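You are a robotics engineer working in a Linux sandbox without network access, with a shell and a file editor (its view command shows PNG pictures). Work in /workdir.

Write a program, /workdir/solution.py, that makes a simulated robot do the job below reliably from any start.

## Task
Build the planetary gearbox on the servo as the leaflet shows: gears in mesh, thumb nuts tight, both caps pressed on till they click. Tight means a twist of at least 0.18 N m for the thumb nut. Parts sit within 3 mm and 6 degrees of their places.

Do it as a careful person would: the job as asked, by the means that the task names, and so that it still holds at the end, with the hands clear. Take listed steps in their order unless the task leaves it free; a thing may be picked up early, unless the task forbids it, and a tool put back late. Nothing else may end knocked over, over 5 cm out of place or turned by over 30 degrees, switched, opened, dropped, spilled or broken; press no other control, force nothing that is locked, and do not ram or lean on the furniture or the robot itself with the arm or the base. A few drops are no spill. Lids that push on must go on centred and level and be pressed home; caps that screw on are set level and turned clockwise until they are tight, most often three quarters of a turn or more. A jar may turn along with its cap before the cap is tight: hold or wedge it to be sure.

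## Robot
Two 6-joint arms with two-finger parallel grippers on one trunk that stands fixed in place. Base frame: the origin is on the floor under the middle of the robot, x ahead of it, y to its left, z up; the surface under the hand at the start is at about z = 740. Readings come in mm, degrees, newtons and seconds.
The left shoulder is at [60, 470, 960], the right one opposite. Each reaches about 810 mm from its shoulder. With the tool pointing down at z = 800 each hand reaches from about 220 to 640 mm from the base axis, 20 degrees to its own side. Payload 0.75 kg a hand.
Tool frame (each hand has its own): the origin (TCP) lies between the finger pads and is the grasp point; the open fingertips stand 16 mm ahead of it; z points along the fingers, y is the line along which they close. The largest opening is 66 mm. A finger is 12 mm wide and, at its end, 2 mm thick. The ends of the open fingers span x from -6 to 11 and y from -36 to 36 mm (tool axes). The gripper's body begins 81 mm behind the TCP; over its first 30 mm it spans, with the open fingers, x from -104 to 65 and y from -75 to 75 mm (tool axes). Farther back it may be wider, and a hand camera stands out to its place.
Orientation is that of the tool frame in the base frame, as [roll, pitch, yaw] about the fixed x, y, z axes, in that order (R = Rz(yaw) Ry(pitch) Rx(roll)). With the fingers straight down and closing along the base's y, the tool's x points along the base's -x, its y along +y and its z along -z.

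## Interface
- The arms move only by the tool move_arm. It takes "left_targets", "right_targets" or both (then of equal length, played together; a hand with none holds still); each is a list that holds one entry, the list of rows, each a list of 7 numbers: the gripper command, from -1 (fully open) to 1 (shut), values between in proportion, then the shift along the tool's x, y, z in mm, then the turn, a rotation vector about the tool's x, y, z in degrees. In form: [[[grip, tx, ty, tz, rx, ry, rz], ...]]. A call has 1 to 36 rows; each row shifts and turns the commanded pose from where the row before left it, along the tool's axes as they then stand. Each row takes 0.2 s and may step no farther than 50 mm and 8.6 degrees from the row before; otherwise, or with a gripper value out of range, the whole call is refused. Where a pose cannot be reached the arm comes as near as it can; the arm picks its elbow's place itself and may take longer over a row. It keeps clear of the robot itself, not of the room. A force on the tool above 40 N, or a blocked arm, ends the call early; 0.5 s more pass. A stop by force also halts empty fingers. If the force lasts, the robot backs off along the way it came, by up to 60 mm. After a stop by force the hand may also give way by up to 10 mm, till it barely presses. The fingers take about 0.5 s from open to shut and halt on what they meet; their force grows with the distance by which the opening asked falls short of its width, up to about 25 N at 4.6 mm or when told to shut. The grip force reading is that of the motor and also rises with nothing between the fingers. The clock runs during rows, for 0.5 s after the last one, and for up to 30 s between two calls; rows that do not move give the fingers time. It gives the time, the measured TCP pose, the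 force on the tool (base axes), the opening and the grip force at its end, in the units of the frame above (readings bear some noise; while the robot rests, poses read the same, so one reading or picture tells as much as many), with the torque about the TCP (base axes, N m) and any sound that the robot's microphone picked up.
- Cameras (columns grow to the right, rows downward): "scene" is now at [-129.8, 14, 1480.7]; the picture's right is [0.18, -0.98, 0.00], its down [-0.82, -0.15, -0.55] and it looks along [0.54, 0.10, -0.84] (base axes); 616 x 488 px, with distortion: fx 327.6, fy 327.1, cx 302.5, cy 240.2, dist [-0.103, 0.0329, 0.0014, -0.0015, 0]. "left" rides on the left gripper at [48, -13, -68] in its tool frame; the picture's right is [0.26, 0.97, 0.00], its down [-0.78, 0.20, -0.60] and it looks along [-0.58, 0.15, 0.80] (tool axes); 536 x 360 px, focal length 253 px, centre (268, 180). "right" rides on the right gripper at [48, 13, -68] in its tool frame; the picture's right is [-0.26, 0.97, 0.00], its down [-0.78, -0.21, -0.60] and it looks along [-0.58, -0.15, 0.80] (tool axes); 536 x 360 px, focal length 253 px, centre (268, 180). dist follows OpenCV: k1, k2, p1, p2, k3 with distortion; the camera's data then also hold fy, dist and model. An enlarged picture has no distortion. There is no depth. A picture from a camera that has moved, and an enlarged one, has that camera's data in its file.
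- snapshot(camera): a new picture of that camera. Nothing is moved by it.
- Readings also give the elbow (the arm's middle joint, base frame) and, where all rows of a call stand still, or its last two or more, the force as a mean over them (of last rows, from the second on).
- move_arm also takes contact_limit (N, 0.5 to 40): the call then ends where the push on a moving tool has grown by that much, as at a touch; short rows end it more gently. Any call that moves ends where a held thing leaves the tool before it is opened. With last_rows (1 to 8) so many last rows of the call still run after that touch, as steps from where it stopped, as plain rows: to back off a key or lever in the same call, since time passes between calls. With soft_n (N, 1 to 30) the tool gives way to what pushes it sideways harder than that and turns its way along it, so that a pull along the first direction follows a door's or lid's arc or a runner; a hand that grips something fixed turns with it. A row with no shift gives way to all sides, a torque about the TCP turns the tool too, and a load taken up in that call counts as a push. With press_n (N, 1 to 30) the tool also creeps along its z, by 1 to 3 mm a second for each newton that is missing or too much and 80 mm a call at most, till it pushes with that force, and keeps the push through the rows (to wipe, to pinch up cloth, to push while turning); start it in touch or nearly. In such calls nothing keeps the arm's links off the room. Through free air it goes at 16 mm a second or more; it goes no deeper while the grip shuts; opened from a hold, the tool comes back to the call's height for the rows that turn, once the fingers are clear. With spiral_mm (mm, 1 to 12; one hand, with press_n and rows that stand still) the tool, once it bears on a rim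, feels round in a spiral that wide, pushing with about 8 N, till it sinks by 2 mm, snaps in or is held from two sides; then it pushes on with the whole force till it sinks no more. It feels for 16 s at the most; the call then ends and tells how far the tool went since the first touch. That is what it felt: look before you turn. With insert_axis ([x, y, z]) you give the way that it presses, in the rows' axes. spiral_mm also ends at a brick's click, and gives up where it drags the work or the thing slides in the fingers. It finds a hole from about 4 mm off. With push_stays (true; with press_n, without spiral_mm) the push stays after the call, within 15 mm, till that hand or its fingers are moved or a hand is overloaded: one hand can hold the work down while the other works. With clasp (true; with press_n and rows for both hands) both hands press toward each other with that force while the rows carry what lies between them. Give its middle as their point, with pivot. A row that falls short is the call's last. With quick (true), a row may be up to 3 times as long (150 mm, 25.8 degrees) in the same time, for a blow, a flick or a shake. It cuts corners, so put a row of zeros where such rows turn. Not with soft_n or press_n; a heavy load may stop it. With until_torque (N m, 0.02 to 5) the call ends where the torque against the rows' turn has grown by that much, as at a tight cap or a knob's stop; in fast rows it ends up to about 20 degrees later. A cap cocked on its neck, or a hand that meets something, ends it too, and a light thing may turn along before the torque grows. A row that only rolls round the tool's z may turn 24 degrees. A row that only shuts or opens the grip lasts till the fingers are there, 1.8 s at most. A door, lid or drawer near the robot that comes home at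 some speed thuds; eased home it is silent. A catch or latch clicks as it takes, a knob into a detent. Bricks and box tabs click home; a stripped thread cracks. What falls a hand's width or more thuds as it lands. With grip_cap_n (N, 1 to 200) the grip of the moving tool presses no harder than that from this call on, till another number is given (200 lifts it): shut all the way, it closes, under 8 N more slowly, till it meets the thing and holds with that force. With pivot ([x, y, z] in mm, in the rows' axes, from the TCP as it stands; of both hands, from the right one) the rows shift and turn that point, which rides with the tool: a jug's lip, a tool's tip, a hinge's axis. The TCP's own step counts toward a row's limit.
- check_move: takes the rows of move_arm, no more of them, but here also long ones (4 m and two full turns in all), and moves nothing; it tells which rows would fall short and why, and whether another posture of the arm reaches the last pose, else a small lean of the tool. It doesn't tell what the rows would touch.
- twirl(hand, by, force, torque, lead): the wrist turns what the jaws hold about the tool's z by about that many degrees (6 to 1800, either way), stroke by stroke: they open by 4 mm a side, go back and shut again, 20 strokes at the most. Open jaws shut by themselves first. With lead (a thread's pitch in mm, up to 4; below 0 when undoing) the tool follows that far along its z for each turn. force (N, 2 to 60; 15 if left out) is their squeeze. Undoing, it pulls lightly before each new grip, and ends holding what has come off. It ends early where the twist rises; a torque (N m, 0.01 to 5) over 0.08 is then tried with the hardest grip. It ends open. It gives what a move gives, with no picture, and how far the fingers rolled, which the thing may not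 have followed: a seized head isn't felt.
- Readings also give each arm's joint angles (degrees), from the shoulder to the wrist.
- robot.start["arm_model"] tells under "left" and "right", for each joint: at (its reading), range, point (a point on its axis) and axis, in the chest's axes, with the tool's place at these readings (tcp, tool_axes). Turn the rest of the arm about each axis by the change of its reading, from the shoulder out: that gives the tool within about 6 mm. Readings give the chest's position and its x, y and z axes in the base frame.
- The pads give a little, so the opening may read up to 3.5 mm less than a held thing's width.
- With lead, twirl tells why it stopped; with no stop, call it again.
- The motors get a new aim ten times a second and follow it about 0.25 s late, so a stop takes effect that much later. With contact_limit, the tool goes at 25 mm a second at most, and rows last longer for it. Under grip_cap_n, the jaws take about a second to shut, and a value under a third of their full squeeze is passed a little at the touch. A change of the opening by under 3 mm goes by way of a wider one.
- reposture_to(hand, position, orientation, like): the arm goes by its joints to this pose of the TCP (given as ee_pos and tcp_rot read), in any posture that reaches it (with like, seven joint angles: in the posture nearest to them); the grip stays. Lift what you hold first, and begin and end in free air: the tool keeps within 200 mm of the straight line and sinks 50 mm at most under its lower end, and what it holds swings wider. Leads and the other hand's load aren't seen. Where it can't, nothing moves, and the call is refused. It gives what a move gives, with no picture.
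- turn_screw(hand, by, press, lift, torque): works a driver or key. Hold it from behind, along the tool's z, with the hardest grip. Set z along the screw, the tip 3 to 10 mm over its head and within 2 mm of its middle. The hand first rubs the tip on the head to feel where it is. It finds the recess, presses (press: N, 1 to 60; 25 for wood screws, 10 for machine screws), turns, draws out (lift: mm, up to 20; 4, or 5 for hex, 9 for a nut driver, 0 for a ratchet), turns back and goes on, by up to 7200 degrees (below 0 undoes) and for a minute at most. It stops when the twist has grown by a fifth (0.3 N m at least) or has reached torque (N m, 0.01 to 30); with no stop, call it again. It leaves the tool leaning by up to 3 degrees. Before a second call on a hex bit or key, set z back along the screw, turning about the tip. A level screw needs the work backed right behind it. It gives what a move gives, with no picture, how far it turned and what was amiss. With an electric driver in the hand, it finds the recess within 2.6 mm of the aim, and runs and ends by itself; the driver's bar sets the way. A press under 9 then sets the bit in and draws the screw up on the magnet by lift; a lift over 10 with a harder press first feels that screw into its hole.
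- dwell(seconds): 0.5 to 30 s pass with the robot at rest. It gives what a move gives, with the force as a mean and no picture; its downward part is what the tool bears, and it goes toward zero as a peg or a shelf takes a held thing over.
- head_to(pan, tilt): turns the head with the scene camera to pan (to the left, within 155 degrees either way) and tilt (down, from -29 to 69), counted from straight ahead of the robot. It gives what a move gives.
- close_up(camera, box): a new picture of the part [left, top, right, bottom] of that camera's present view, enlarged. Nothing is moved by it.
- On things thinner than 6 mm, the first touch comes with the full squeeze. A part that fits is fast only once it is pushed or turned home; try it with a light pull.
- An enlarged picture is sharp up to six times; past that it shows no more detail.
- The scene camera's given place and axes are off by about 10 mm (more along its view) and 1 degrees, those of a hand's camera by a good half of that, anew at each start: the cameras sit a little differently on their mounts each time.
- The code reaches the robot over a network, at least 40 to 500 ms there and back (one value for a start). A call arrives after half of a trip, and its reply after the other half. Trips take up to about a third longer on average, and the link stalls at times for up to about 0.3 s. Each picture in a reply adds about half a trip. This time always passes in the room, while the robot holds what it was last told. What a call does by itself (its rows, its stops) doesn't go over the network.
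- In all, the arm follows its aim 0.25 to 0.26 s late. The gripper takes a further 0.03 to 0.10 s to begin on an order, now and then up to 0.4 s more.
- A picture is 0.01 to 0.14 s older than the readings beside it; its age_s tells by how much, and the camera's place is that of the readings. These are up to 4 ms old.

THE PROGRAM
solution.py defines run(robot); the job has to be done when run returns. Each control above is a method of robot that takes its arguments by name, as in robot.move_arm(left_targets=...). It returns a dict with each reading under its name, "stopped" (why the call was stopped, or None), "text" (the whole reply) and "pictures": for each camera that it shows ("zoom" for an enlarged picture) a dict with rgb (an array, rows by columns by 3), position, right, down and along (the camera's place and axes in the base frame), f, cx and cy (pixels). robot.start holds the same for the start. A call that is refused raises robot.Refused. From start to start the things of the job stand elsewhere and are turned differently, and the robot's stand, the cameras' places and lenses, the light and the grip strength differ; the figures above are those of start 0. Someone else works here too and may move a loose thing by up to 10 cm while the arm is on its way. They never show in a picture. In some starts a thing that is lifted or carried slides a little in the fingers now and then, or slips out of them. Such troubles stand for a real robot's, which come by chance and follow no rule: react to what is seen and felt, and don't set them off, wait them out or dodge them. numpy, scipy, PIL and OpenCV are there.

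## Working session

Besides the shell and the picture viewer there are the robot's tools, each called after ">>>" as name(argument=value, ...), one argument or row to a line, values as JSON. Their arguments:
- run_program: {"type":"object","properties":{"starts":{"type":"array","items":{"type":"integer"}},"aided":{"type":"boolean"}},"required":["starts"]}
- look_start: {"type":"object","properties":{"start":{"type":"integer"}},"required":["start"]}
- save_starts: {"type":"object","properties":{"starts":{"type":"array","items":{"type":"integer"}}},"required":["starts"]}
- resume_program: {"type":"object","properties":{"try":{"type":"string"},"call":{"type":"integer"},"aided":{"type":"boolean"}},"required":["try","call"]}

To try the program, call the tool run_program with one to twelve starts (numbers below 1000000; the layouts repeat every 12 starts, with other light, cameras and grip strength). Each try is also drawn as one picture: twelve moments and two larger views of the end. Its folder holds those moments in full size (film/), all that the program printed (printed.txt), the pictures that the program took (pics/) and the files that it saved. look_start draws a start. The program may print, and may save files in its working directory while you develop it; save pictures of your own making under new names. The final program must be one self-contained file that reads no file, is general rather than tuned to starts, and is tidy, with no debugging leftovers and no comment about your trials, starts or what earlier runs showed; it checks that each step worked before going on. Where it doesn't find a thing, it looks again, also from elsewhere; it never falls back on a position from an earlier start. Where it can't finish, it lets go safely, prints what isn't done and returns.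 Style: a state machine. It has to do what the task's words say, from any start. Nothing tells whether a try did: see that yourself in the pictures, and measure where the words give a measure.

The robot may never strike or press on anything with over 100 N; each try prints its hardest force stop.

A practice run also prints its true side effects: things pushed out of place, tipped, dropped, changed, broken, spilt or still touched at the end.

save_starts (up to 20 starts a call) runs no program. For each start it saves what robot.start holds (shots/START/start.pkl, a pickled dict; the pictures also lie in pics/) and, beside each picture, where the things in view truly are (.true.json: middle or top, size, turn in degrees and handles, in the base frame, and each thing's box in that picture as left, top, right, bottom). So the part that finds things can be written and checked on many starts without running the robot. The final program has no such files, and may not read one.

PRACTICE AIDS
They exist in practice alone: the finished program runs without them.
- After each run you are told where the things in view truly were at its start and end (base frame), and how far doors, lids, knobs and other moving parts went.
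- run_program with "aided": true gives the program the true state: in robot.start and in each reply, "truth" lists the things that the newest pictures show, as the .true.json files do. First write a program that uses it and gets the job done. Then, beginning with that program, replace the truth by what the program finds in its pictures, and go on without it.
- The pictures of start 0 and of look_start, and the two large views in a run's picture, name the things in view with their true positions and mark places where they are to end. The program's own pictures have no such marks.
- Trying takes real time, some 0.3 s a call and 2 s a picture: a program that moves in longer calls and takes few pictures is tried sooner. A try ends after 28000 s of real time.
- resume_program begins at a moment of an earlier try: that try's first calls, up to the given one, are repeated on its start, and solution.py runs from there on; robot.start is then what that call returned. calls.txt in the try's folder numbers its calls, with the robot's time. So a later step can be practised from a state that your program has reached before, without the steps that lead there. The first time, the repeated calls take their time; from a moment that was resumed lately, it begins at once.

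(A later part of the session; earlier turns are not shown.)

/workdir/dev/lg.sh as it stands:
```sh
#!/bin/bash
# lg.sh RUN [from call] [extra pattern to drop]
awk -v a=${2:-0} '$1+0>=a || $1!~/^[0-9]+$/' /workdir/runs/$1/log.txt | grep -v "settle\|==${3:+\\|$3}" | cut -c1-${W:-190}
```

```bash
cd /workdir/dev; W=170 ./lg.sh 021_start20 495 "view \|fingers\|stroke\|track" | awk '$1<535 || ($1>590 && $1<775)' | grep -v " nut [78]"; echo; W=170 ./lg.sh 021_start13 780 "view \|fingers\|stroke\|track" | awk '$1<900 || $1>1690' 
```

```text
 495  851.0 servo 0.50 0.72 shift [ 0.04  0.29 -0.06 -0.08  0.57  0.07]
 496  851.0 seated cover 0.86 275.07 0.87 [-0.62  0.23 -1.39] 0.61
 496  851.0 [('gearbox s', [471.0, 168.0, 794.0], 0, -93.0)] [('gearbox c', [471.0, 168.0, 834.0], 0, 27.0)]
 496  851.0 grasp left thumb nut [346.13 105.13 743.01] -6.90 0 1.49 line_up
 499  857.2 inspect thumb nut 0.71 moved [-0.49  0.11  2.51] lean 0.34 z -6.64
 505  865.4 gripped 24.30 32.90 [-0.83  0.57 -0.48 -0.    0.14 -0.32]
 509  874.4 load 0.73 0.66 shift [ 0.14  0.05 -0.19 -0.18  0.19  0.03] pose [-0.   -0.   -1.    0.95  0.08 20.79]
 510  874.4 servo 0.52 0.60 shift [-1.18  0.   -0.48 -0.27 -0.09  0.17]
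 520  896.4 TROUBLE the thumb nut does not show on its stud
 534  909.6 survey encoder[ 589. -192.  753.] 0.87; thumb n[343. -86. 743.] 0.78; thumb n[432.  44. 752.] 0.70;
 534  909.6 grasp left thumb nut [432.05  44.44 752.02] -18.84 0 1.04 line_up
 593 1022.5   >> move_arm stopped in row 26 (left hand): the torque grew by the amount asked; the commanded pose is now the measured one
 605 1036.6 tighten [0.25 0.34 0.42] [-3.2  0.2  4. ] 24.40
 616 1049.6 tighten [0.11 0.4  0.29] [ 1.9 -1.6 -0.2] 24.80
 620 1053.8 servo 0.47 0.33 shift [-0.45 -0.01  0.4  -0.43 -0.02  1.35]
 621 1053.8 seated thumb nut 0.62 97.44 0.84 [ 0.23  0.12 -1.02] 0.07
 621 1053.8 [('gearbox s', [471.0, 170.0, 794.0], 0, -91.0)] [('thumb nut', [504.0, 225.0, 834.0], 0, -139.0), ('thumb nut', [521.0, 230.0, 756.0], 180, -174.0)]
 621 1053.8 grasp right thumb nut [342.95 -85.53 743.05] 53.65 0 0.07 land
 626 1065.7 inspect thumb nut 0.74 moved [ 0.87 -0.92  1.39] lean 1.22 z -7.73
 630 1071.8 gripped 24.30 32.70 [-0.15 -0.04 -0.26 -0.15 -0.22  0.12]
 631 1074.0 landing 2.32 [326.   -24.   736.17] [59.22 47.91 73.76 -0.18 57.55  7.74]
 634 1077.8 load 0.72 0.68 shift [ 0.19  0.07 -0.31 -0.1   0.04  0.01] pose [-0.    0.   -1.    0.43  0.08 20.45]
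 636 1081.2 put down [ 0.19  0.1  -0.86 -0.06  0.28 -0.03] [-2.1 -3.7  7.9]
 638 1084.5 grasp left thumb nut [325.73 -24.17 743.17] -61.73 0 0.21 line_up
 643 1095.6 inspect thumb nut 0.72 moved [0.3  1.18 1.75] lean 0.58 z -7.25
 650 1104.5 gripped 24.40 32.90 [-0.01 -0.76  0.47  0.13  0.07  0.03]
 654 1114.5 load 0.72 0.66 shift [-0.12  0.03 -1.01  0.37  0.43  0.  ] pose [-0.01  0.   -1.   -0.08 -0.02 19.02]
 655 1114.5 servo 0.58 0.40 shift [ 0.7   0.94  0.18 -0.54  0.38  0.14]
 710 1214.8   >> move_arm stopped in row 4 (left hand): the torque grew by the amount asked; the commanded pose is now the measured one
 722 1228.7 tighten [0.32 0.42 0.41] [-4.2  3.7  6.8] 24.80
 732 1240.4 tighten [0.15 0.35 0.28] [-1.7  1.1  2.1] 24.60
 736 1244.8 servo 0.50 0.67 shift [ 2.01  6.16 -0.55 -0.52  0.34 -7.34]
 737 1244.8 seated thumb nut 0.68 115.81 0.44 [-0.73 -0.37 -0.18] 0.10
 737 1244.8 [('gearbox s', [470.0, 174.0, 794.0], 0, -99.0)] [('thumb nut', [510.0, 224.0, 834.0], 0, -146.0), ('thumb nut', [522.0, 232.0, 756.0], 180, -175.0)]
 746 1251.8 survey encoder[ 588. -192.  752.] 0.86;
 749 1259.1 TROUBLE the thumb nut cannot be brought within reach
 762 1268.3 survey encoder[ 588. -192.  752.] 0.86;
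 769 1268.3 survey encoder[ 588. -192.  752.] 0.86;
 772 1278.9 TROUBLE the thumb nut cannot be brought within reach

 782 1431.3   >> move_arm stopped in row 28 (left hand): the torque grew by the amount asked; the commanded pose is now the measured one
 786 1435.9 nut 78.50 0.70 [ 0.04  0.07 -0.75] [('gearbox s', [468.0, 192.0, 794.0], 0, -97.0)] [('thumb nut', [493.0, 133.0, 834.0], 0, -90.0)]
 792 1445.3 tighten [0.22 0.32 0.4 ] [-3.4  1.7  3. ] 24.60
 796 1450.0 nut 78.50 0.70 [-1.1  -0.28 -0.34] [('gearbox s', [467.0, 192.0, 794.0], 0, -98.0)] [('thumb nut', [491.0, 133.0, 834.0], 0, -116.0)]
 804 1461.9 tighten [0.07 0.33 0.21] [ 1.2 -1.1  0.3] 24.90
 808 1468.1 servo 0.50 0.69 shift [-1.92  0.12 -1.03  0.36 -0.06 -2.31]
 809 1468.1 seated thumb nut 0.63 97.66 0.48 [0.8  0.04 0.31] 0.39
 809 1468.1 [('gearbox s', [467.0, 193.0, 794.0], 0, -98.0)] [('thumb nut', [403.0, 202.0, 834.0], 0, 24.0), ('thumb nut', [491.0, 133.0, 834.0], 0, -117.0)]
 812 1474.6 servo 0.58 0.71 shift [ 0.35 -1.43  1.09  0.14 -0.23  0.8 ]
 817 1487.8 brace [ 439.32 -166.57  758.12] [ 443.3  -162.79  766.1 ] [-7.2 -7.1 19.8]
 823 1502.7 shifted [ 56.23 -54.69   0.  ] [ 63.93 -33.18  -0.63] [-11.9  12.9  12. ] [('gearbox s', [531.0, 161.0, 794.0], 0, -101.0)] [('ring gear', [532.0, 161.0, 802.
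 828 1509.6 servo 0.57 0.73 shift [-1.35  2.02 -2.34  0.26 -0.26 -2.75]
 839 1520.4 survey encoder[ 488. -120.  753.] 0.87; spacer [459. 155. 761.] 0.24;
 839 1520.4 grasp left spacer sleeve [459.22 154.69 761.19] 6.70 24 124.13 land
 842 1531.3 inspect spacer sleeve 0.19 moved [-3.41  7.45  3.87] lean 27.37 z 5.62
 842 1531.3 TROUBLE the spacer sleeve is not where it was seen
 856 1543.7 survey encoder[ 488. -120.  753.] 0.87;
 859 1554.2 servo 0.56 0.69 shift [ 0.78 -0.31  1.78  0.22 -0.15 -0.03]
 864 1567.5 brace [ 439.32 -166.57  758.12] [ 442.61 -164.13  764.05] [-8.3 -6.8 24.6]
 870 1579.5 shifted [-13.37 -24.15   0.  ] [-0.29 -0.16  0.06] [-1.6  7.2  5.3] [('gearbox s', [531.0, 161.0, 794.0], 0, -101.0)] [('ring gear', [532.0, 161.0, 802.0], 0,
 875 1587.2 servo 0.58 0.73 shift [-1.07  1.46 -2.05  0.32  0.2  -0.98]
 886 1598.3 survey encoder[ 489. -119.  753.] 0.86;
 889 1609.1 servo 0.56 0.71 shift [ 0.41 -0.07  1.93  0.28 -0.09 -0.06]
 894 1622.2 brace [ 439.32 -166.57  758.12] [ 440.95 -164.94  763.97] [-11.4  -8.3  20.8]
 899 1633.7 shifted [-12.47 -25.6    0.  ] [-0.06  0.13 -0.1 ] [-11.5  14.3  12.7] [('gearbox s', [530.0, 163.0, 794.0], 0, -102.0)] [('ring gear', [531.0, 163.0, 802.0],
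1693 3058.4 servo 0.55 0.73 shift [-1.13  0.62 -1.64  0.37 -0.06  0.64]
1704 3069.5 survey encoder[ 504. -120.  753.] 0.86;
1704 3069.5 grasp right encoder cap [ 504.32 -120.11  753.19] 38.21 0 0.10 land
1707 3081.3 inspect encoder cap 0.88 moved [-0.41  0.3   1.8 ] lean 0.44 z 0.37
1714 3092.5 gripped 43.20 29.30 [ 0.47  0.26 -0.59  0.15  0.03 -0.33]
1715 3094.9 landing 4.36 [374.    12.   737.12] [58.64 61.53 46.55 -3.29 71.85  4.15]
1718 3099.7 load 0.81 0.82 shift [ 0.86 -0.16 -1.07 -0.51  1.87 -0.11] pose [-0.03 -0.01 -1.    2.2  -0.08 20.49]
1720 3103.7 put down [-2.16 -2.1  -0.81  0.03 -0.29  0.19] [0.1 0.  4.1]
1722 3107.3 grasp left encoder cap [377.01  12.55 745.62] -55.28 0 0.10 line_up
1727 3119.5 inspect encoder cap 0.82 moved [-0.74 -0.72 -0.01] lean 0.71 z -9.00
1733 3129.5 gripped 42.90 29.20 [-1.27 -0.34 -1.21  0.4  -0.58 -0.55]
1737 3136.6 load 0.80 0.83 shift [ 0.01  0.08 -0.14 -0.14  0.38  0.14] pose [-0.02 -0.01 -1.    3.07  0.12 22.01]
1738 3136.6 servo 0.52 0.50 shift [ 1.12 -0.38  1.79  0.3  -0.19  0.09]
1746 3148.9 lower encoder cap 87.59 0.00 foot [ 0.04 -0.09 87.56] lean 0.06 [ 0.3 -1.   6.3] 42.90
1747 3150.9   >> move_arm heard: snap
1747 3150.9 lower encoder cap 80.50 0.00 foot [ 0.31 -0.11 86.27] lean 0.13 [-1.7  1.5 14.8] 42.90
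1750 3154.8 servo 0.47 0.81 shift [-0.13 -0.06 -0.44  0.17 -0.38 -0.03]
1751 3154.8 seated encoder cap 0.85 257.63 0.97 [ 0.05 -0.11  1.48] 0.27
1751 3154.8 [('gearbox s', [525.0, 154.0, 794.0], 0, -94.0)] []
1753 3163.0 real 8282 s, cpu 173 s
```

```bash
cd /workdir; ls dev dev/src; wc -l dev/src/*
```

```text
dev:
base0.py
base1.py
build.py
cal6.pkl
d6.py
debug.py
dm.py
exp
k0.py
lay.py
lg.sh
lib.py
mont.py
resume.txt
servo_ba.py
servo_ba2.py
src
sub.py
sur6.pkl
t_cal.py
t_col.py
t_fing.py
t_kin.py
t_lag.py
t_load.py
t_noise.py
t_parts.py
t_plan.py
t_post.py
t_servo.py
t_stiff.py
t_sur.py
v0.py
vis.py

dev/src:
00_head.py
10_geom.py
20_vision.py
30_parts.py
40_arm.py
50_calib.py
60_bench.py
70_plan.py
80_cell.py
85_fit.py
90_job.py
   25 dev/src/00_head.py
   76 dev/src/10_geom.py
  275 dev/src/20_vision.py
  125 dev/src/30_parts.py
  241 dev/src/40_arm.py
   91 dev/src/50_calib.py
  160 dev/src/60_bench.py
  117 dev/src/70_plan.py
  335 dev/src/80_cell.py
  239 dev/src/85_fit.py
  187 dev/src/90_job.py
 1871 total
```

```bash
cd /workdir/dev; cat src/00_head.py src/10_geom.py src/20_vision.py src/30_parts.py
```

```text
"""Builds the planetary gearbox on the servo, in the leaflet's order.

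Units are mm, degrees and newtons; poses are 4 x 4 matrices in the base frame unless named otherwise.
"""
import itertools
import re

import cv2
import numpy as np
from numpy.linalg import inv, norm
from scipy.optimize import least_squares
from scipy.spatial.transform import Rotation

cv2.setNumThreads(1)

EDGE_SLOPE = 0.04     # step of log brightness per pixel that counts as half an edge
EDGE_NOISE = 3.0      # pixels of doubt per edge point, allowing for errors that neighbours share


class Trouble(Exception):
    """A step did not go as planned."""


class Rethink(Trouble):
    """A closer look has changed what is known of a part."""
# ---------------------------------------------------------------- geometry

def rot(axis, degrees):
    return Rotation.from_euler(axis, degrees, degrees=True).as_matrix()


def rotvec(matrix):
    return np.degrees(Rotation.from_matrix(matrix).as_rotvec())


def frame(position=(0, 0, 0), axes=np.eye(3)):
    pose = np.eye(4)
    pose[:3, :3], pose[:3, 3] = axes, position
    return pose


def nudge(step):
    """Pose of a small motion: shift in mm, then rotation vector in degrees."""
    return frame(step[:3], cv2.Rodrigues(np.radians(np.asarray(step[3:6], float)))[0])


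def gap(a, b):
    """The small motion that leads from pose a to pose b, in a's axes."""
    step = inv(a) @ b
    return np.r_[step[:3, 3], rotvec(step[:3, :3])]


def carry_over(pose):
    """The matrix that restates a small motion of a frame in the axes in which `pose` gives that frame."""
    axes = pose[:3, :3]
    return np.block([[axes, np.radians(np.cross(pose[:3, 3], axes.T).T)], [np.zeros((3, 3)), axes]])


def doubt(deviations, pose=np.eye(4)):
    """Covariance of a small motion, from its standard deviations in the frame that `pose` gives."""
    root = carry_over(pose) * np.asarray(deviations, float)
    return root @ root.T


def place(pose, points):
    return np.asarray(points, float) @ pose[:3, :3].T + pose[:3, 3]


def polar(radius, degrees):
    return radius * np.array([np.cos(np.radians(degrees)), np.sin(np.radians(degrees))])


def bearing(vector):
    return np.degrees(np.arctan2(vector[1], vector[0]))


def wrap(degrees, period=360.0):
    return (degrees + period / 2) % period - period / 2


def raised(pose, height):
    return frame((0, 0, height)) @ pose


def lean(pose):
    """Angle between a pose's z axis and the vertical."""
    return np.degrees(np.arccos(np.clip(pose[2, 2], -1, 1)))


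def levelled(pose):
    return frame(pose[:3, 3], rot("z", bearing(pose[:3, 0])))


def about_y(radians):
    cos, sin = np.cos(radians), np.sin(radians)
    return np.array([[cos, 0, sin], [0, 1, 0], [-sin, 0, cos]])


def about_z(radians):
    cos, sin = np.cos(radians), np.sin(radians)
    return np.array([[cos, -sin, 0], [sin, cos, 0], [0, 0, 1]])
# ---------------------------------------------------------------- fitting models to pictures

class Shape:
    """Upright bodies of revolution, given as (x, y, profile).

    A profile runs upward round the outside. Its rows hold radius, height and the weights of three
    kinds of edge: the rim as an outline, the rim as a crease, and the flank that starts there.
    """

    def __init__(self, bodies, blockers=(), spacing=0.8):
        self.bodies = [(np.array([x, y, 0.0]), np.array(profile, float)) for x, y, profile in bodies]
        self.solids = [(x, y, min(a[0], b[0]), a[1], b[1]) for x, y, profile in bodies
                       for a, b in zip(profile, profile[1:]) if b[1] > a[1] + 0.5 and min(a[0], b[0]) > 0.5]
        self.solids += list(blockers)
        self.spacing = spacing

    def edges(self, eye):
        """Points, tangents and weights of the edges that an eye at this place sees."""
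        found = []
        for centre, profile in self.bodies:
            found += self._lathe(centre, profile, eye - centre)
        points, tangents, weights = (np.concatenate(part) for part in zip(*found))
        keep = weights > 0
        keep[keep] = ~hidden(points[keep], eye, self.solids)
        return points[keep], tangents[keep], weights[keep]

    def _lathe(self, centre, profile, eye):
        runs = np.diff(profile[:, :2], axis=0)
        normals = runs[:, ::-1] * [1, -1] / norm(runs, axis=1)[:, None]
        for k, (r, z, outline, crease, flank) in enumerate(profile[:-1]):
            if k and (outline or crease):
                count = int(np.clip(2 * np.pi * r / self.spacing, 24, 240))
                angle = np.arange(count) * 2 * np.pi / count
                cos, sin = np.cos(angle), np.sin(angle)
                out, up = eye[0] * cos + eye[1] * sin - r, eye[2] - z
                before, after = (n[0] * out + n[1] * up > 0 for n in normals[k - 1:k + 1])
                convex = runs[k - 1, 0] * runs[k, 1] > runs[k - 1, 1] * runs[k, 0]
                yield (centre + np.c_[r * cos, r * sin, np.full(count, z)], np.c_[-sin, cos, 0 * sin],
                       np.where(before & after, crease, outline * convex * (before ^ after)))
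            if flank:
                grazing = (r - normals[k, 1] * (eye[2] - z) / normals[k, 0]) / np.hypot(*eye[:2])
                length = norm(runs[k])
                share = np.linspace(0, 1, int(length / self.spacing) + 4)[1:-1, None]
                for side in (-1, 1) if abs(grazing) < 1 else ():
                    angle = np.arctan2(eye[1], eye[0]) + side * np.arccos(grazing)
                    spread = np.array([[np.cos(angle), np.sin(angle), 0], [0, 0, 1]])
                    yield (centre + (profile[k, :2] + share * runs[k]) @ spread,
                           np.tile(runs[k] @ spread / length, (len(share), 1)), np.full(len(share), flank))


def hidden(points, eye, solids, skin=0.25):
    """Which points lie behind one of the upright cylinders (x, y, radius, bottom, top)."""
    if not len(solids):
        return np.zeros(len(points), bool)
    x, y, radius, bottom, top = np.array(solids, float).T[:, :, None]
    ray = eye - points
    dx, dy = points[:, 0] - x, points[:, 1] - y
    a = ray[:, 0] ** 2 + ray[:, 1] ** 2
    b = dx * ray[:, 0] + dy * ray[:, 1]
    root = b * b - a * (dx * dx + dy * dy - (radius - skin) ** 2)
    half = np.sqrt(np.maximum(root, 0))
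    low, high = (bottom + skin - points[:, 2]) / ray[:, 2], (top - skin - points[:, 2]) / ray[:, 2]
    enter = np.maximum(np.maximum((-b - half) / a, np.minimum(low, high)), 0)
    leave = np.minimum((-b + half) / a, np.maximum(low, high))
    return ((root > 0) & (leave > enter)).any(axis=0)


def disc(radius):
    return cv2.getStructuringElement(cv2.MORPH_ELLIPSE, (2 * int(radius) + 1,) * 2)


def drum(*rims):
    """Points round level circles, each given as (radius, height)."""
    return np.array([[*polar(radius, angle), height] for radius, height in rims for angle in range(0, 360, 15)])


class View:
    """A picture without distortion, the camera's pose (`eye`) and the colour that grey has in it."""

    def __init__(self, picture, eye, grey):
        self.rgb, self.eye, self.grey = picture["rgb"], eye, grey
        self.f = picture["f"]
        self.centre = np.array([picture["cx"], picture["cy"]])
        self.size = np.array(self.rgb.shape[1::-1])
        self.tone = np.log(cv2.GaussianBlur(self.rgb.astype(np.float32), (0, 0), 0.8) + 18)
        self.free = np.ones(self.rgb.shape[:2], np.uint8)
        self._slopes, self._hsv, self._masks = None, None, {}

    def project(self, points):
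        return points[:, :2] / points[:, 2:] * self.f + self.centre

    def pixels(self, points):
        """Where points of the base frame show."""
        return self.project(place(inv(self.eye), points))

    def meet(self, pixel, height):
        """The point at a given height that a pixel shows."""
        ray = self.eye[:3, :3] @ np.r_[(pixel - self.centre) / self.f, 1]
        return self.eye[:3, 3] + ray * (height - self.eye[2, 3]) / min(ray[2], -0.05)

    def coloured(self, colour):
        """The mask of pixels within ranges of hue, saturation and brightness."""
        if self._hsv is None:
            smooth = cv2.GaussianBlur(self.rgb.astype(np.float32), (0, 0), 0.7)
            self._hsv = cv2.cvtColor(smooth / self.grey.astype(np.float32), cv2.COLOR_RGB2HSV)
            self._hsv[self._hsv[:, :, 0] > 320, 0] -= 360
        if colour not in self._masks:
            self._masks[colour] = cv2.inRange(self._hsv, colour[0::2], colour[1::2]) // 255
        return self._masks[colour]

    def patch(self, points):
        """The mask of the convex patch that these points (camera axes) cover."""
        ahead, behind = points[points[:, 2] >= 10], points[points[:, 2] < 10, None]
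        if not len(ahead):
            return np.zeros_like(self.free)
        cuts = ahead + (behind - ahead) * (ahead[:, 2:] - 10) / (ahead[:, 2:] - behind[:, :, 2:])
        hull = cv2.convexHull(self.project(np.vstack([ahead, *cuts])).astype(np.int32))
        return cv2.fillConvexPoly(np.zeros_like(self.free), hull, 1)

    def blank(self, points, margin=3):
        """Leaves out the patch that these points cover."""
        self.free[cv2.dilate(self.patch(points), disc(margin)) > 0] = 0
        self._slopes = None

    def usable(self, pixels):
        inside = ((pixels > 2) & (pixels < self.size - 3)).all(axis=1)
        u, v = np.clip(pixels, 0, self.size - 1).astype(int).T
        return inside & (self.free[v, u] > 0)

    def trace(self, shape, pose):
        """The shape's edges at a pose: model points, pixels, normals in the picture, weights."""
        points, tangents, weights = shape.edges(inv(pose)[:3, 3])
        pixels = self.project(place(pose, points))
        along = self.project(place(pose, points + 0.01 * tangents)) - pixels
        normals = along[:, ::-1] * [1, -1] / norm(along, axis=1)[:, None]
        return points, pixels, normals, weights

    def steps(self, pixels, normals, reach):
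        """Places and strengths (0 to 1) of the colour steps along each normal."""
        offsets = np.arange(-reach - 1.5, reach + 1.6, 0.5)
        line = pixels[:, None] + offsets[:, None] * normals[:, None]
        across = 1.5 * normals[:, None, ::-1] * [1, -1]
        tone = sum(cv2.remap(self.tone, (line + k * across).astype(np.float32), None, cv2.INTER_LINEAR,
                             borderMode=cv2.BORDER_REPLICATE) for k in (-1, 0, 1)) / 3
        slope = norm(tone[:, 4:] - tone[:, :-4], axis=2) / 2
        left, mid, right = slope[:, :-2], slope[:, 1:-1], slope[:, 2:]
        peak = (mid >= left) & (mid > right)
        where = offsets[3:-3] + 0.25 * (left - right) / np.where(peak, left - 2 * mid + right, -1)
        return where, peak * mid ** 2 / (mid ** 2 + EDGE_SLOPE ** 2)

    def slopes(self):
        """Edge strength at half size for eight directions of the normal."""
        if self._slopes is None:
            small = cv2.resize(self.tone, None, fx=0.5, fy=0.5, interpolation=cv2.INTER_AREA)
            gx, gy = (cv2.Sobel(small, cv2.CV_32F, *order, scale=1 / 16) for order in ((1, 0), (0, 1)))
            xx, xy, yy = ((a * b).sum(axis=2) for a, b in ((gx, gx), (gx, gy), (gy, gy)))
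            power = xx + yy
            strength = power / (power + EDGE_SLOPE ** 2) * self.free[::2, ::2]
            maps = []
            for angle in np.arange(8) * np.pi / 8:
                c, s = np.cos(angle), np.sin(angle)
                share = (c * c * xx + 2 * c * s * xy + s * s * yy) / (power + 1e-9)
                maps.append(cv2.GaussianBlur((strength * share ** 4).astype(np.float32), (0, 0), 1.0))
            self._slopes = np.array(maps)
        return self._slopes

    def slide(self, pixels, normals, weights, reach):
        """Edge score of an outline for every shift of up to `reach` pixels, in steps of two."""
        half = int(reach / 2) + 1
        maps = self.slopes()
        bins = np.round(np.arctan2(normals[:, 1], normals[:, 0]) * 8 / np.pi).astype(int) % 8
        corners = np.round((pixels - 0.5) / 2).astype(int) - half
        score = np.zeros((2 * half + 1, 2 * half + 1), np.float32)
        for (u, v), direction, weight in zip(corners.tolist(), bins.tolist(), weights.tolist()):
            if min(u, v) > -2 * half:
                window = maps[direction, max(v, 0):v + 2 * half + 1, max(u, 0):u + 2 * half + 1]
                score[max(-v, 0):, max(-u, 0):][:window.shape[0], :window.shape[1]] += weight * window
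        return score / weights.sum(), half


def camera_pose(picture):
    u, _, v = np.linalg.svd(np.array([picture["right"], picture["down"], picture["along"]]).T)
    return frame(picture["position"], u @ v)


class Camera:
    """One of the robot's cameras."""

    def __init__(self, robot, name, picture):
        self.robot, self.name = robot, name
        self.focal, self.centre = picture["f"], np.array([picture["cx"], picture["cy"]])
        self.size = np.array(picture["rgb"].shape[1::-1])
        self.grey = np.full(3, 180.0)

    def look(self, eye, point=None, radius=0.0):
        """The whole picture, or a close-up that holds a ball round a point."""
        middle, half = self.size / 2, self.size / 2
        if point is not None:
            x, y, z = place(inv(eye), point)
            half = half * np.clip(2 * radius * self.focal / max(z, 1) / self.size[1], 1 / 6, 1)
            middle = np.clip(np.array([x, y]) / max(z, 1) * self.focal + self.centre, half, self.size - half)
        box = [*map(float, middle - half), *map(float, middle + half)]
        return View(self.robot.close_up(camera=self.name, box=box)["pictures"]["zoom"], eye, self.grey)


def pixel_jacobian(view, pose, points):
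    """How the pixels of model points move with a small motion of the model: (points, 2, 6)."""
    seen = place(pose, points)
    lens = np.zeros((len(points), 2, 3))
    lens[:, 0, 0] = lens[:, 1, 1] = 1
    lens[:, :, 2] = -seen[:, :2] / seen[:, 2:]
    shift = lens * (view.f / seen[:, 2])[:, None, None] @ pose[:3, :3]
    return np.concatenate([shift, np.radians(np.cross(points[:, None], shift))], axis=2)


class Fit:
    """A model's pose in the camera's axes and how surely it is known (`info`).

    `share` of the model's edges are in view, `score` of those are found, and `evidence` sums up for and against.
    """

    def __init__(self, pose, score, share, evidence, info):
        self.pose, self.score, self.share, self.evidence, self.info = pose, score, share, evidence, info


def refine(sights, pose, prior, spread, widths=(4, 3, 2, 1.5, 1, 1)):
    """Draws a model onto the edges near it, in pairs (view, shape). `spread` is the prior pose's covariance."""
    stiffness = inv(spread)
    fit = Fit(pose, 0.0, 0.0, 0.0, np.zeros((6, 6)))
    for width in widths:
        rows, offsets, strengths, weights, total = [], [], [], [], 0
        for view, shape in sights:
            points, pixels, normals, weight = view.trace(shape, pose)
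            keep = view.usable(pixels)
            total += weight.sum()
            if keep.any():
                where, strength = view.steps(pixels[keep], normals[keep], int(2.5 * width + 1))
                rows.append(np.einsum("ni,nij->nj", normals[keep], pixel_jacobian(view, pose, points[keep])))
                offsets.append(where), strengths.append(strength), weights.append(weight[keep])
        if not rows:
            return fit
        rows, offsets, strengths, weights = map(np.concatenate, (rows, offsets, strengths, weights))
        step, pull = np.zeros(6), stiffness @ gap(pose, prior)
        for _ in range(4):
            miss = offsets - (rows @ step)[:, None]
            odds = strengths * np.exp(-0.5 * (miss / width) ** 2)
            trust = weights / (odds.sum(axis=1) + 0.15) / (EDGE_NOISE * width) ** 2
            info = (rows.T * (trust * odds.sum(axis=1))) @ rows
            step = np.linalg.solve(info + stiffness, rows.T @ (trust * (odds * offsets).sum(axis=1)) + pull)
        pose = pose @ nudge(step)
        found = weights @ odds.max(axis=1)
        fit = Fit(pose, found / weights.sum(), weights.sum() / total, found - 0.3 * weights.sum(), info)
    return fit


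def search(view, shape, poses, spread, reach, keep=3):
    """Finds a model up to `reach` mm across the view from one of the poses. Best fit first."""
    stiffness = inv(spread)
    leads = []
    for pose in poses:
        points, pixels, normals, weights = view.trace(shape, pose)
        pick = slice(None, None, max(1, len(points) // 250))
        score, half = view.slide(pixels[pick], normals[pick], weights[pick], reach * view.f / pose[2, 3])
        peaks = np.argwhere(score == cv2.dilate(score, np.ones((5, 5))))
        for v, u in peaks[np.argsort(-score[tuple(peaks.T)])[:keep]]:
            leads.append((score[v, u], pose, 2.0 * (np.array([u, v]) - half), points[pick]))
    fits = []
    for _, prior, shift, points in sorted(leads, key=lambda lead: -lead[0])[:keep]:
        pose, goal = prior, view.project(place(prior, points)) + shift
        for _ in range(2):
            rows = pixel_jacobian(view, pose, points).reshape(-1, 6) / np.sqrt(len(points))
            miss = (goal - view.project(place(pose, points))).ravel() / np.sqrt(len(points))
            pose = pose @ nudge(np.linalg.solve(rows.T @ rows + stiffness, rows.T @ miss + stiffness @ gap(pose, prior)))
        fits.append(refine([(view, shape)], pose, prior, spread))
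    return sorted(fits, key=lambda fit: -fit.evidence)
# ---------------------------------------------------------------- the kit

PLATE_TOP, CARRIER_TOP, PIN_TOP, SHAFT_TOP, STUD_TOP = 44.0, 48.0, 72.0, 90.0, 86.0
SERVO_RADIUS, PIN_CIRCLE, STUD_CIRCLE = 74.0, 30.0, 64.0


def bore(radius, height):
    return [(radius + 0.85, height, 0.6, 0.6, 0), (radius, height - 0.85, 1, 0.6, 0), (radius, 0, 0, 0, 0)]


def post(radius, foot, top):
    return [(radius + 5, foot, 0, 0, 0), (radius, foot, 0, 0.5, 1), (radius, top - 1.3, 1, 0, 0),
            (radius - 1.3, top, 1, 0, 0), (0, top, 0, 0, 0)]


def gear(height, hole):
    return [(0, 0, 0, 0, 0), (hole + 0.4, 0, 0, 1, 0), (11.7, 0, 0, 0, 0), (12.5, 0.75, 0.4, 0, 0), (12.5, 11.45, 0, 0.4, 0),
            (11.7, 12.25, 0.5, 0.5, 0), (9.97, 12.25, 0, 0.6, 1), (9.97, height - 0.75, 1, 0.6, 0),
            (9.25, height, 1, 0.6, 0)] + bore(hole, height)


def cap(radius, height, edge, dot):
    return [(0, 0, 0, 0, 0), (radius - edge, 0, 1, 0, 0), (radius, edge, 1, 0, 1), (radius, height - edge, 1, 0.6, 0),
            (radius - edge, height, 1, 0, 0), (dot, height, 0, 1, 0), (0, height, 0, 0, 0)]


class Kind:
    """One kind of part.

    `drums` (radius, bottom, top) make up its bulk. `waist` is the width that is gripped, with the fingertips
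    `hold` above its foot. `lying` are the tilts at which it rests on its side. `colour` holds ranges of hue,
    saturation and brightness, within which the share `vivid` of it lies.
    """

    def __init__(self, name, count, drums, waist, hold, lying, colour, vivid, profile, extras=(), blockers=()):
        self.name, self.count, self.drums, self.waist, self.hold = name, count, drums, waist, hold
        self.lying, self.colour, self.vivid = lying, colour, vivid
        self.radius, _, self.height = np.max(drums, axis=0)
        self.pieces = [drum((radius, bottom), (radius, top)) for radius, bottom, top in drums]
        self.hull = np.vstack(self.pieces)
        self.bodies = [(0, 0, profile)] + list(extras)
        self.blockers = list(blockers)
        self.shape = Shape(self.bodies, self.blockers, spacing=0.5 if self.radius < 30 else 1.2)


TABLE_COLOUR, BOARD_COLOUR = (162, 202, 0.14, 0.6, 0.3, 9), (27, 66, 0.07, 0.58, 0.62, 9)
BLACK = (-40, 320, 0, 0.6, 0, 0.4)

RING = Kind("ring gear", 1, [(54.5, 0, 17.5)], 12, 6, [], (203, 235, 0.4, 1, 0.15, 9), 0.7, [
    (48, 0, 0, 0, 0), (54.5, 0, 1, 0, 1), (54.5, 17.3, 1, 1, 0), (47.9, 17.3, 0.3, 0.3, 0), (47.8, 16, 0, 0, 0)])
BUSH = Kind("flanged bush", 3, [(9, 0, 1.5), (6, 0, 22)], 12, 10, [98], (27, 100, 0.5, 1, 0.12, 1.1), 0.6, [
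    (0, 0, 0, 0, 0), (4.6, 0, 0, 1, 0), (8.95, 0, 0.6, 0, 0), (8.95, 1.5, 1, 0.6, 0), (5.93, 1.5, 0, 0.6, 1),
    (5.93, 22, 1, 0.6, 0), (4.2, 22, 1, 0.3, 0), (4.2, 0, 0, 0, 0)])
PLANET = Kind("planet gear", 3, [(17, 2, 11), (10, 0, 22)], 20, 14.5, [90, 122], (12, 33, 0.56, 1, 0.2, 9), 0.8,
              gear(22, 6.2))
SUN = Kind("sun gear", 1, [(17, 2, 11), (10, 0, 31)], 20, 20, [90, 109], (42, 68, 0.55, 1, 0.4, 9), 0.8,
           gear(31, 4.2))
MAGNET = Kind("magnet cap", 1, [(9, 0, 13.8)], 18, 3.5, [90], (-20, 11, 0.3, 1, 0.25, 9), 0.75,
              cap(8.93, 13.8, 0.5, 4))
SLEEVE = Kind("spacer sleeve", 3, [(7.5, 0, 30)], 15, 19, [90], BLACK, 0.85, [
    (0, 0, 0, 0, 0), (4.15, 0, 0, 0.6, 0), (7.5, 0, 1, 1, 1), (7.5, 30, 1, 1, 0), (4.15, 30, 0.6, 0.6, 0),
    (3.3, 29.1, 0, 0, 0)])
COVER = Kind("cover", 1, [(74, 0, 4.5), (18, 4.5, 21.4)], 36, 8, [], BLACK, 0.7, [
    (0, 4.4, 0, 0, 0), (73.8, 4.4, 0, 0, 0), (73.8, 4.5, 1, 1, 0), (72.1, 4.5, 0, 0.7, 0), (17.9, 4.5, 0, 1, 1),
    (17.9, 21.3, 1, 1, 0), (11.1, 21.3, 1, 0.5, 0), (11.1, 0, 0, 0, 0)],
    extras=[(*polar(STUD_CIRCLE, angle), [(9, 4.5, 0, 0, 0), (6.7, 4.5, 0, 1, 0), (4, 4.5, 0, 1, 0), (0, 4.5, 0, 0, 0)])
            for angle in (60, 180, 300)])
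NUT = Kind("thumb nut", 3, [(8, 0, 5), (13, 5, 14)], 26, 4.5, [45, 90], (-40, 320, 0, 0.15, 0.5, 9), 0.8, [
    (0, 0, 0, 0, 0), (3.7, 0, 0, 1, 0), (8, 0, 0.5, 0.5, 0.5), (8, 5, 0, 0.5, 0), (12.9, 5, 1, 0.6, 1),
    (12.9, 14, 1, 1, 0)] + bore(3.3, 14))
ENCODER = Kind("encoder cap", 1, [(22, 0, 17)], 44, 5, [90], (105, 160, 0.3, 1, 0.15, 9), 0.75,
               cap(21.9, 17, 1, 9.1))
KINDS = [RING, BUSH, PLANET, SUN, MAGNET, SLEEVE, COVER, NUT, ENCODER]


def servo_shape(mounted=()):
    """The servo with the parts (kind, position) that sit on it."""
    kinds = [kind for kind, _ in mounted]
    bodies = [(0, 0, [(0, 38.1, 0, 0, 0), (74, 38.1, 1, 0, 0), (73.65, PLATE_TOP, 1, 1, 0), (0, PLATE_TOP, 0, 0, 0)]),
              (0, 0, post(3.95, 49.3, SHAFT_TOP))]
    if RING not in kinds:
        bodies.append((0, 0, [(60, PLATE_TOP, 0, 0, 0), (47.1, PLATE_TOP, 0, 0.5, 0), (47.1, 46, 1, 1, 0),
                              (45.1, CARRIER_TOP, 1, 0, 0), (0, CARRIER_TOP, 0, 0, 0)]))
    bodies += [(*polar(PIN_CIRCLE, angle), post(3.95, CARRIER_TOP, PIN_TOP)) for angle in (0, 120, 240)]
    bodies += [(*polar(STUD_CIRCLE, angle), post(2.95, PLATE_TOP, STUD_TOP)) for angle in (60, 180, 300)]
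    blockers = []
    for kind, (x, y, z) in mounted:
        bodies += [(x + dx, y + dy, np.array(profile) + [0, z, 0, 0, 0]) for dx, dy, profile in kind.bodies]
        blockers += [(x, y, radius, low + z, high + z) for _, _, radius, low, high in kind.blockers]
    shape = Shape(bodies, blockers, spacing=1.0)
    if RING in kinds:
        shape.solids = [solid for solid in shape.solids if solid[2] != RING.radius]
        shape.solids += [(*polar(49, angle), 5.5, PLATE_TOP, 61) for angle in range(0, 360, 8)]
    return shape


class Fingers:
    """The outline of both fingers in the tool's frame, at a given opening."""

    def __init__(self, width):
        self.half = max(width, 0) / 2

    def corners(self, side, back):
        """The four corners of a finger's cross-section, so far back from its tip."""
        inner = self.half + 0.1 * back
        outer = self.half + 2 + 0.43 * back
        far, near = -1.85 - 0.355 * back, 7.93 + 0.195 * back
        return np.array([[x, side * y, 16 - back] for x in (far, near) for y in (inner, outer)])

    def edges(self, eye):
        share = np.linspace(0.06, 0.94, 30)[:, None]
        lines = []
        for side in (-1, 1):
            tip = self.corners(side, 0)
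            lines += [(tip[0], tip[2]), (tip[0], self.corners(side, 45)[0]), (tip[3], self.corners(side, 22)[3])]
        points = np.concatenate([a + share * (b - a) for a, b in lines])
        tangents = np.repeat([(b - a) / norm(b - a) for a, b in lines], len(share), axis=0)
        return points, tangents, np.ones(len(points))

    def patches(self):
        """Convex pieces that cover the fingers as the hand's camera sees them."""
        for side in (-1, 1):
            yield np.vstack([self.corners(side, 0), self.corners(side, 62)])
            yield np.array([[x, side * y, z] for x, z in ((16, -16), (-10, -16), (24, -34), (24, -46), (-20, -46))
                            for y in (self.half + 7, self.half + 45)])
```

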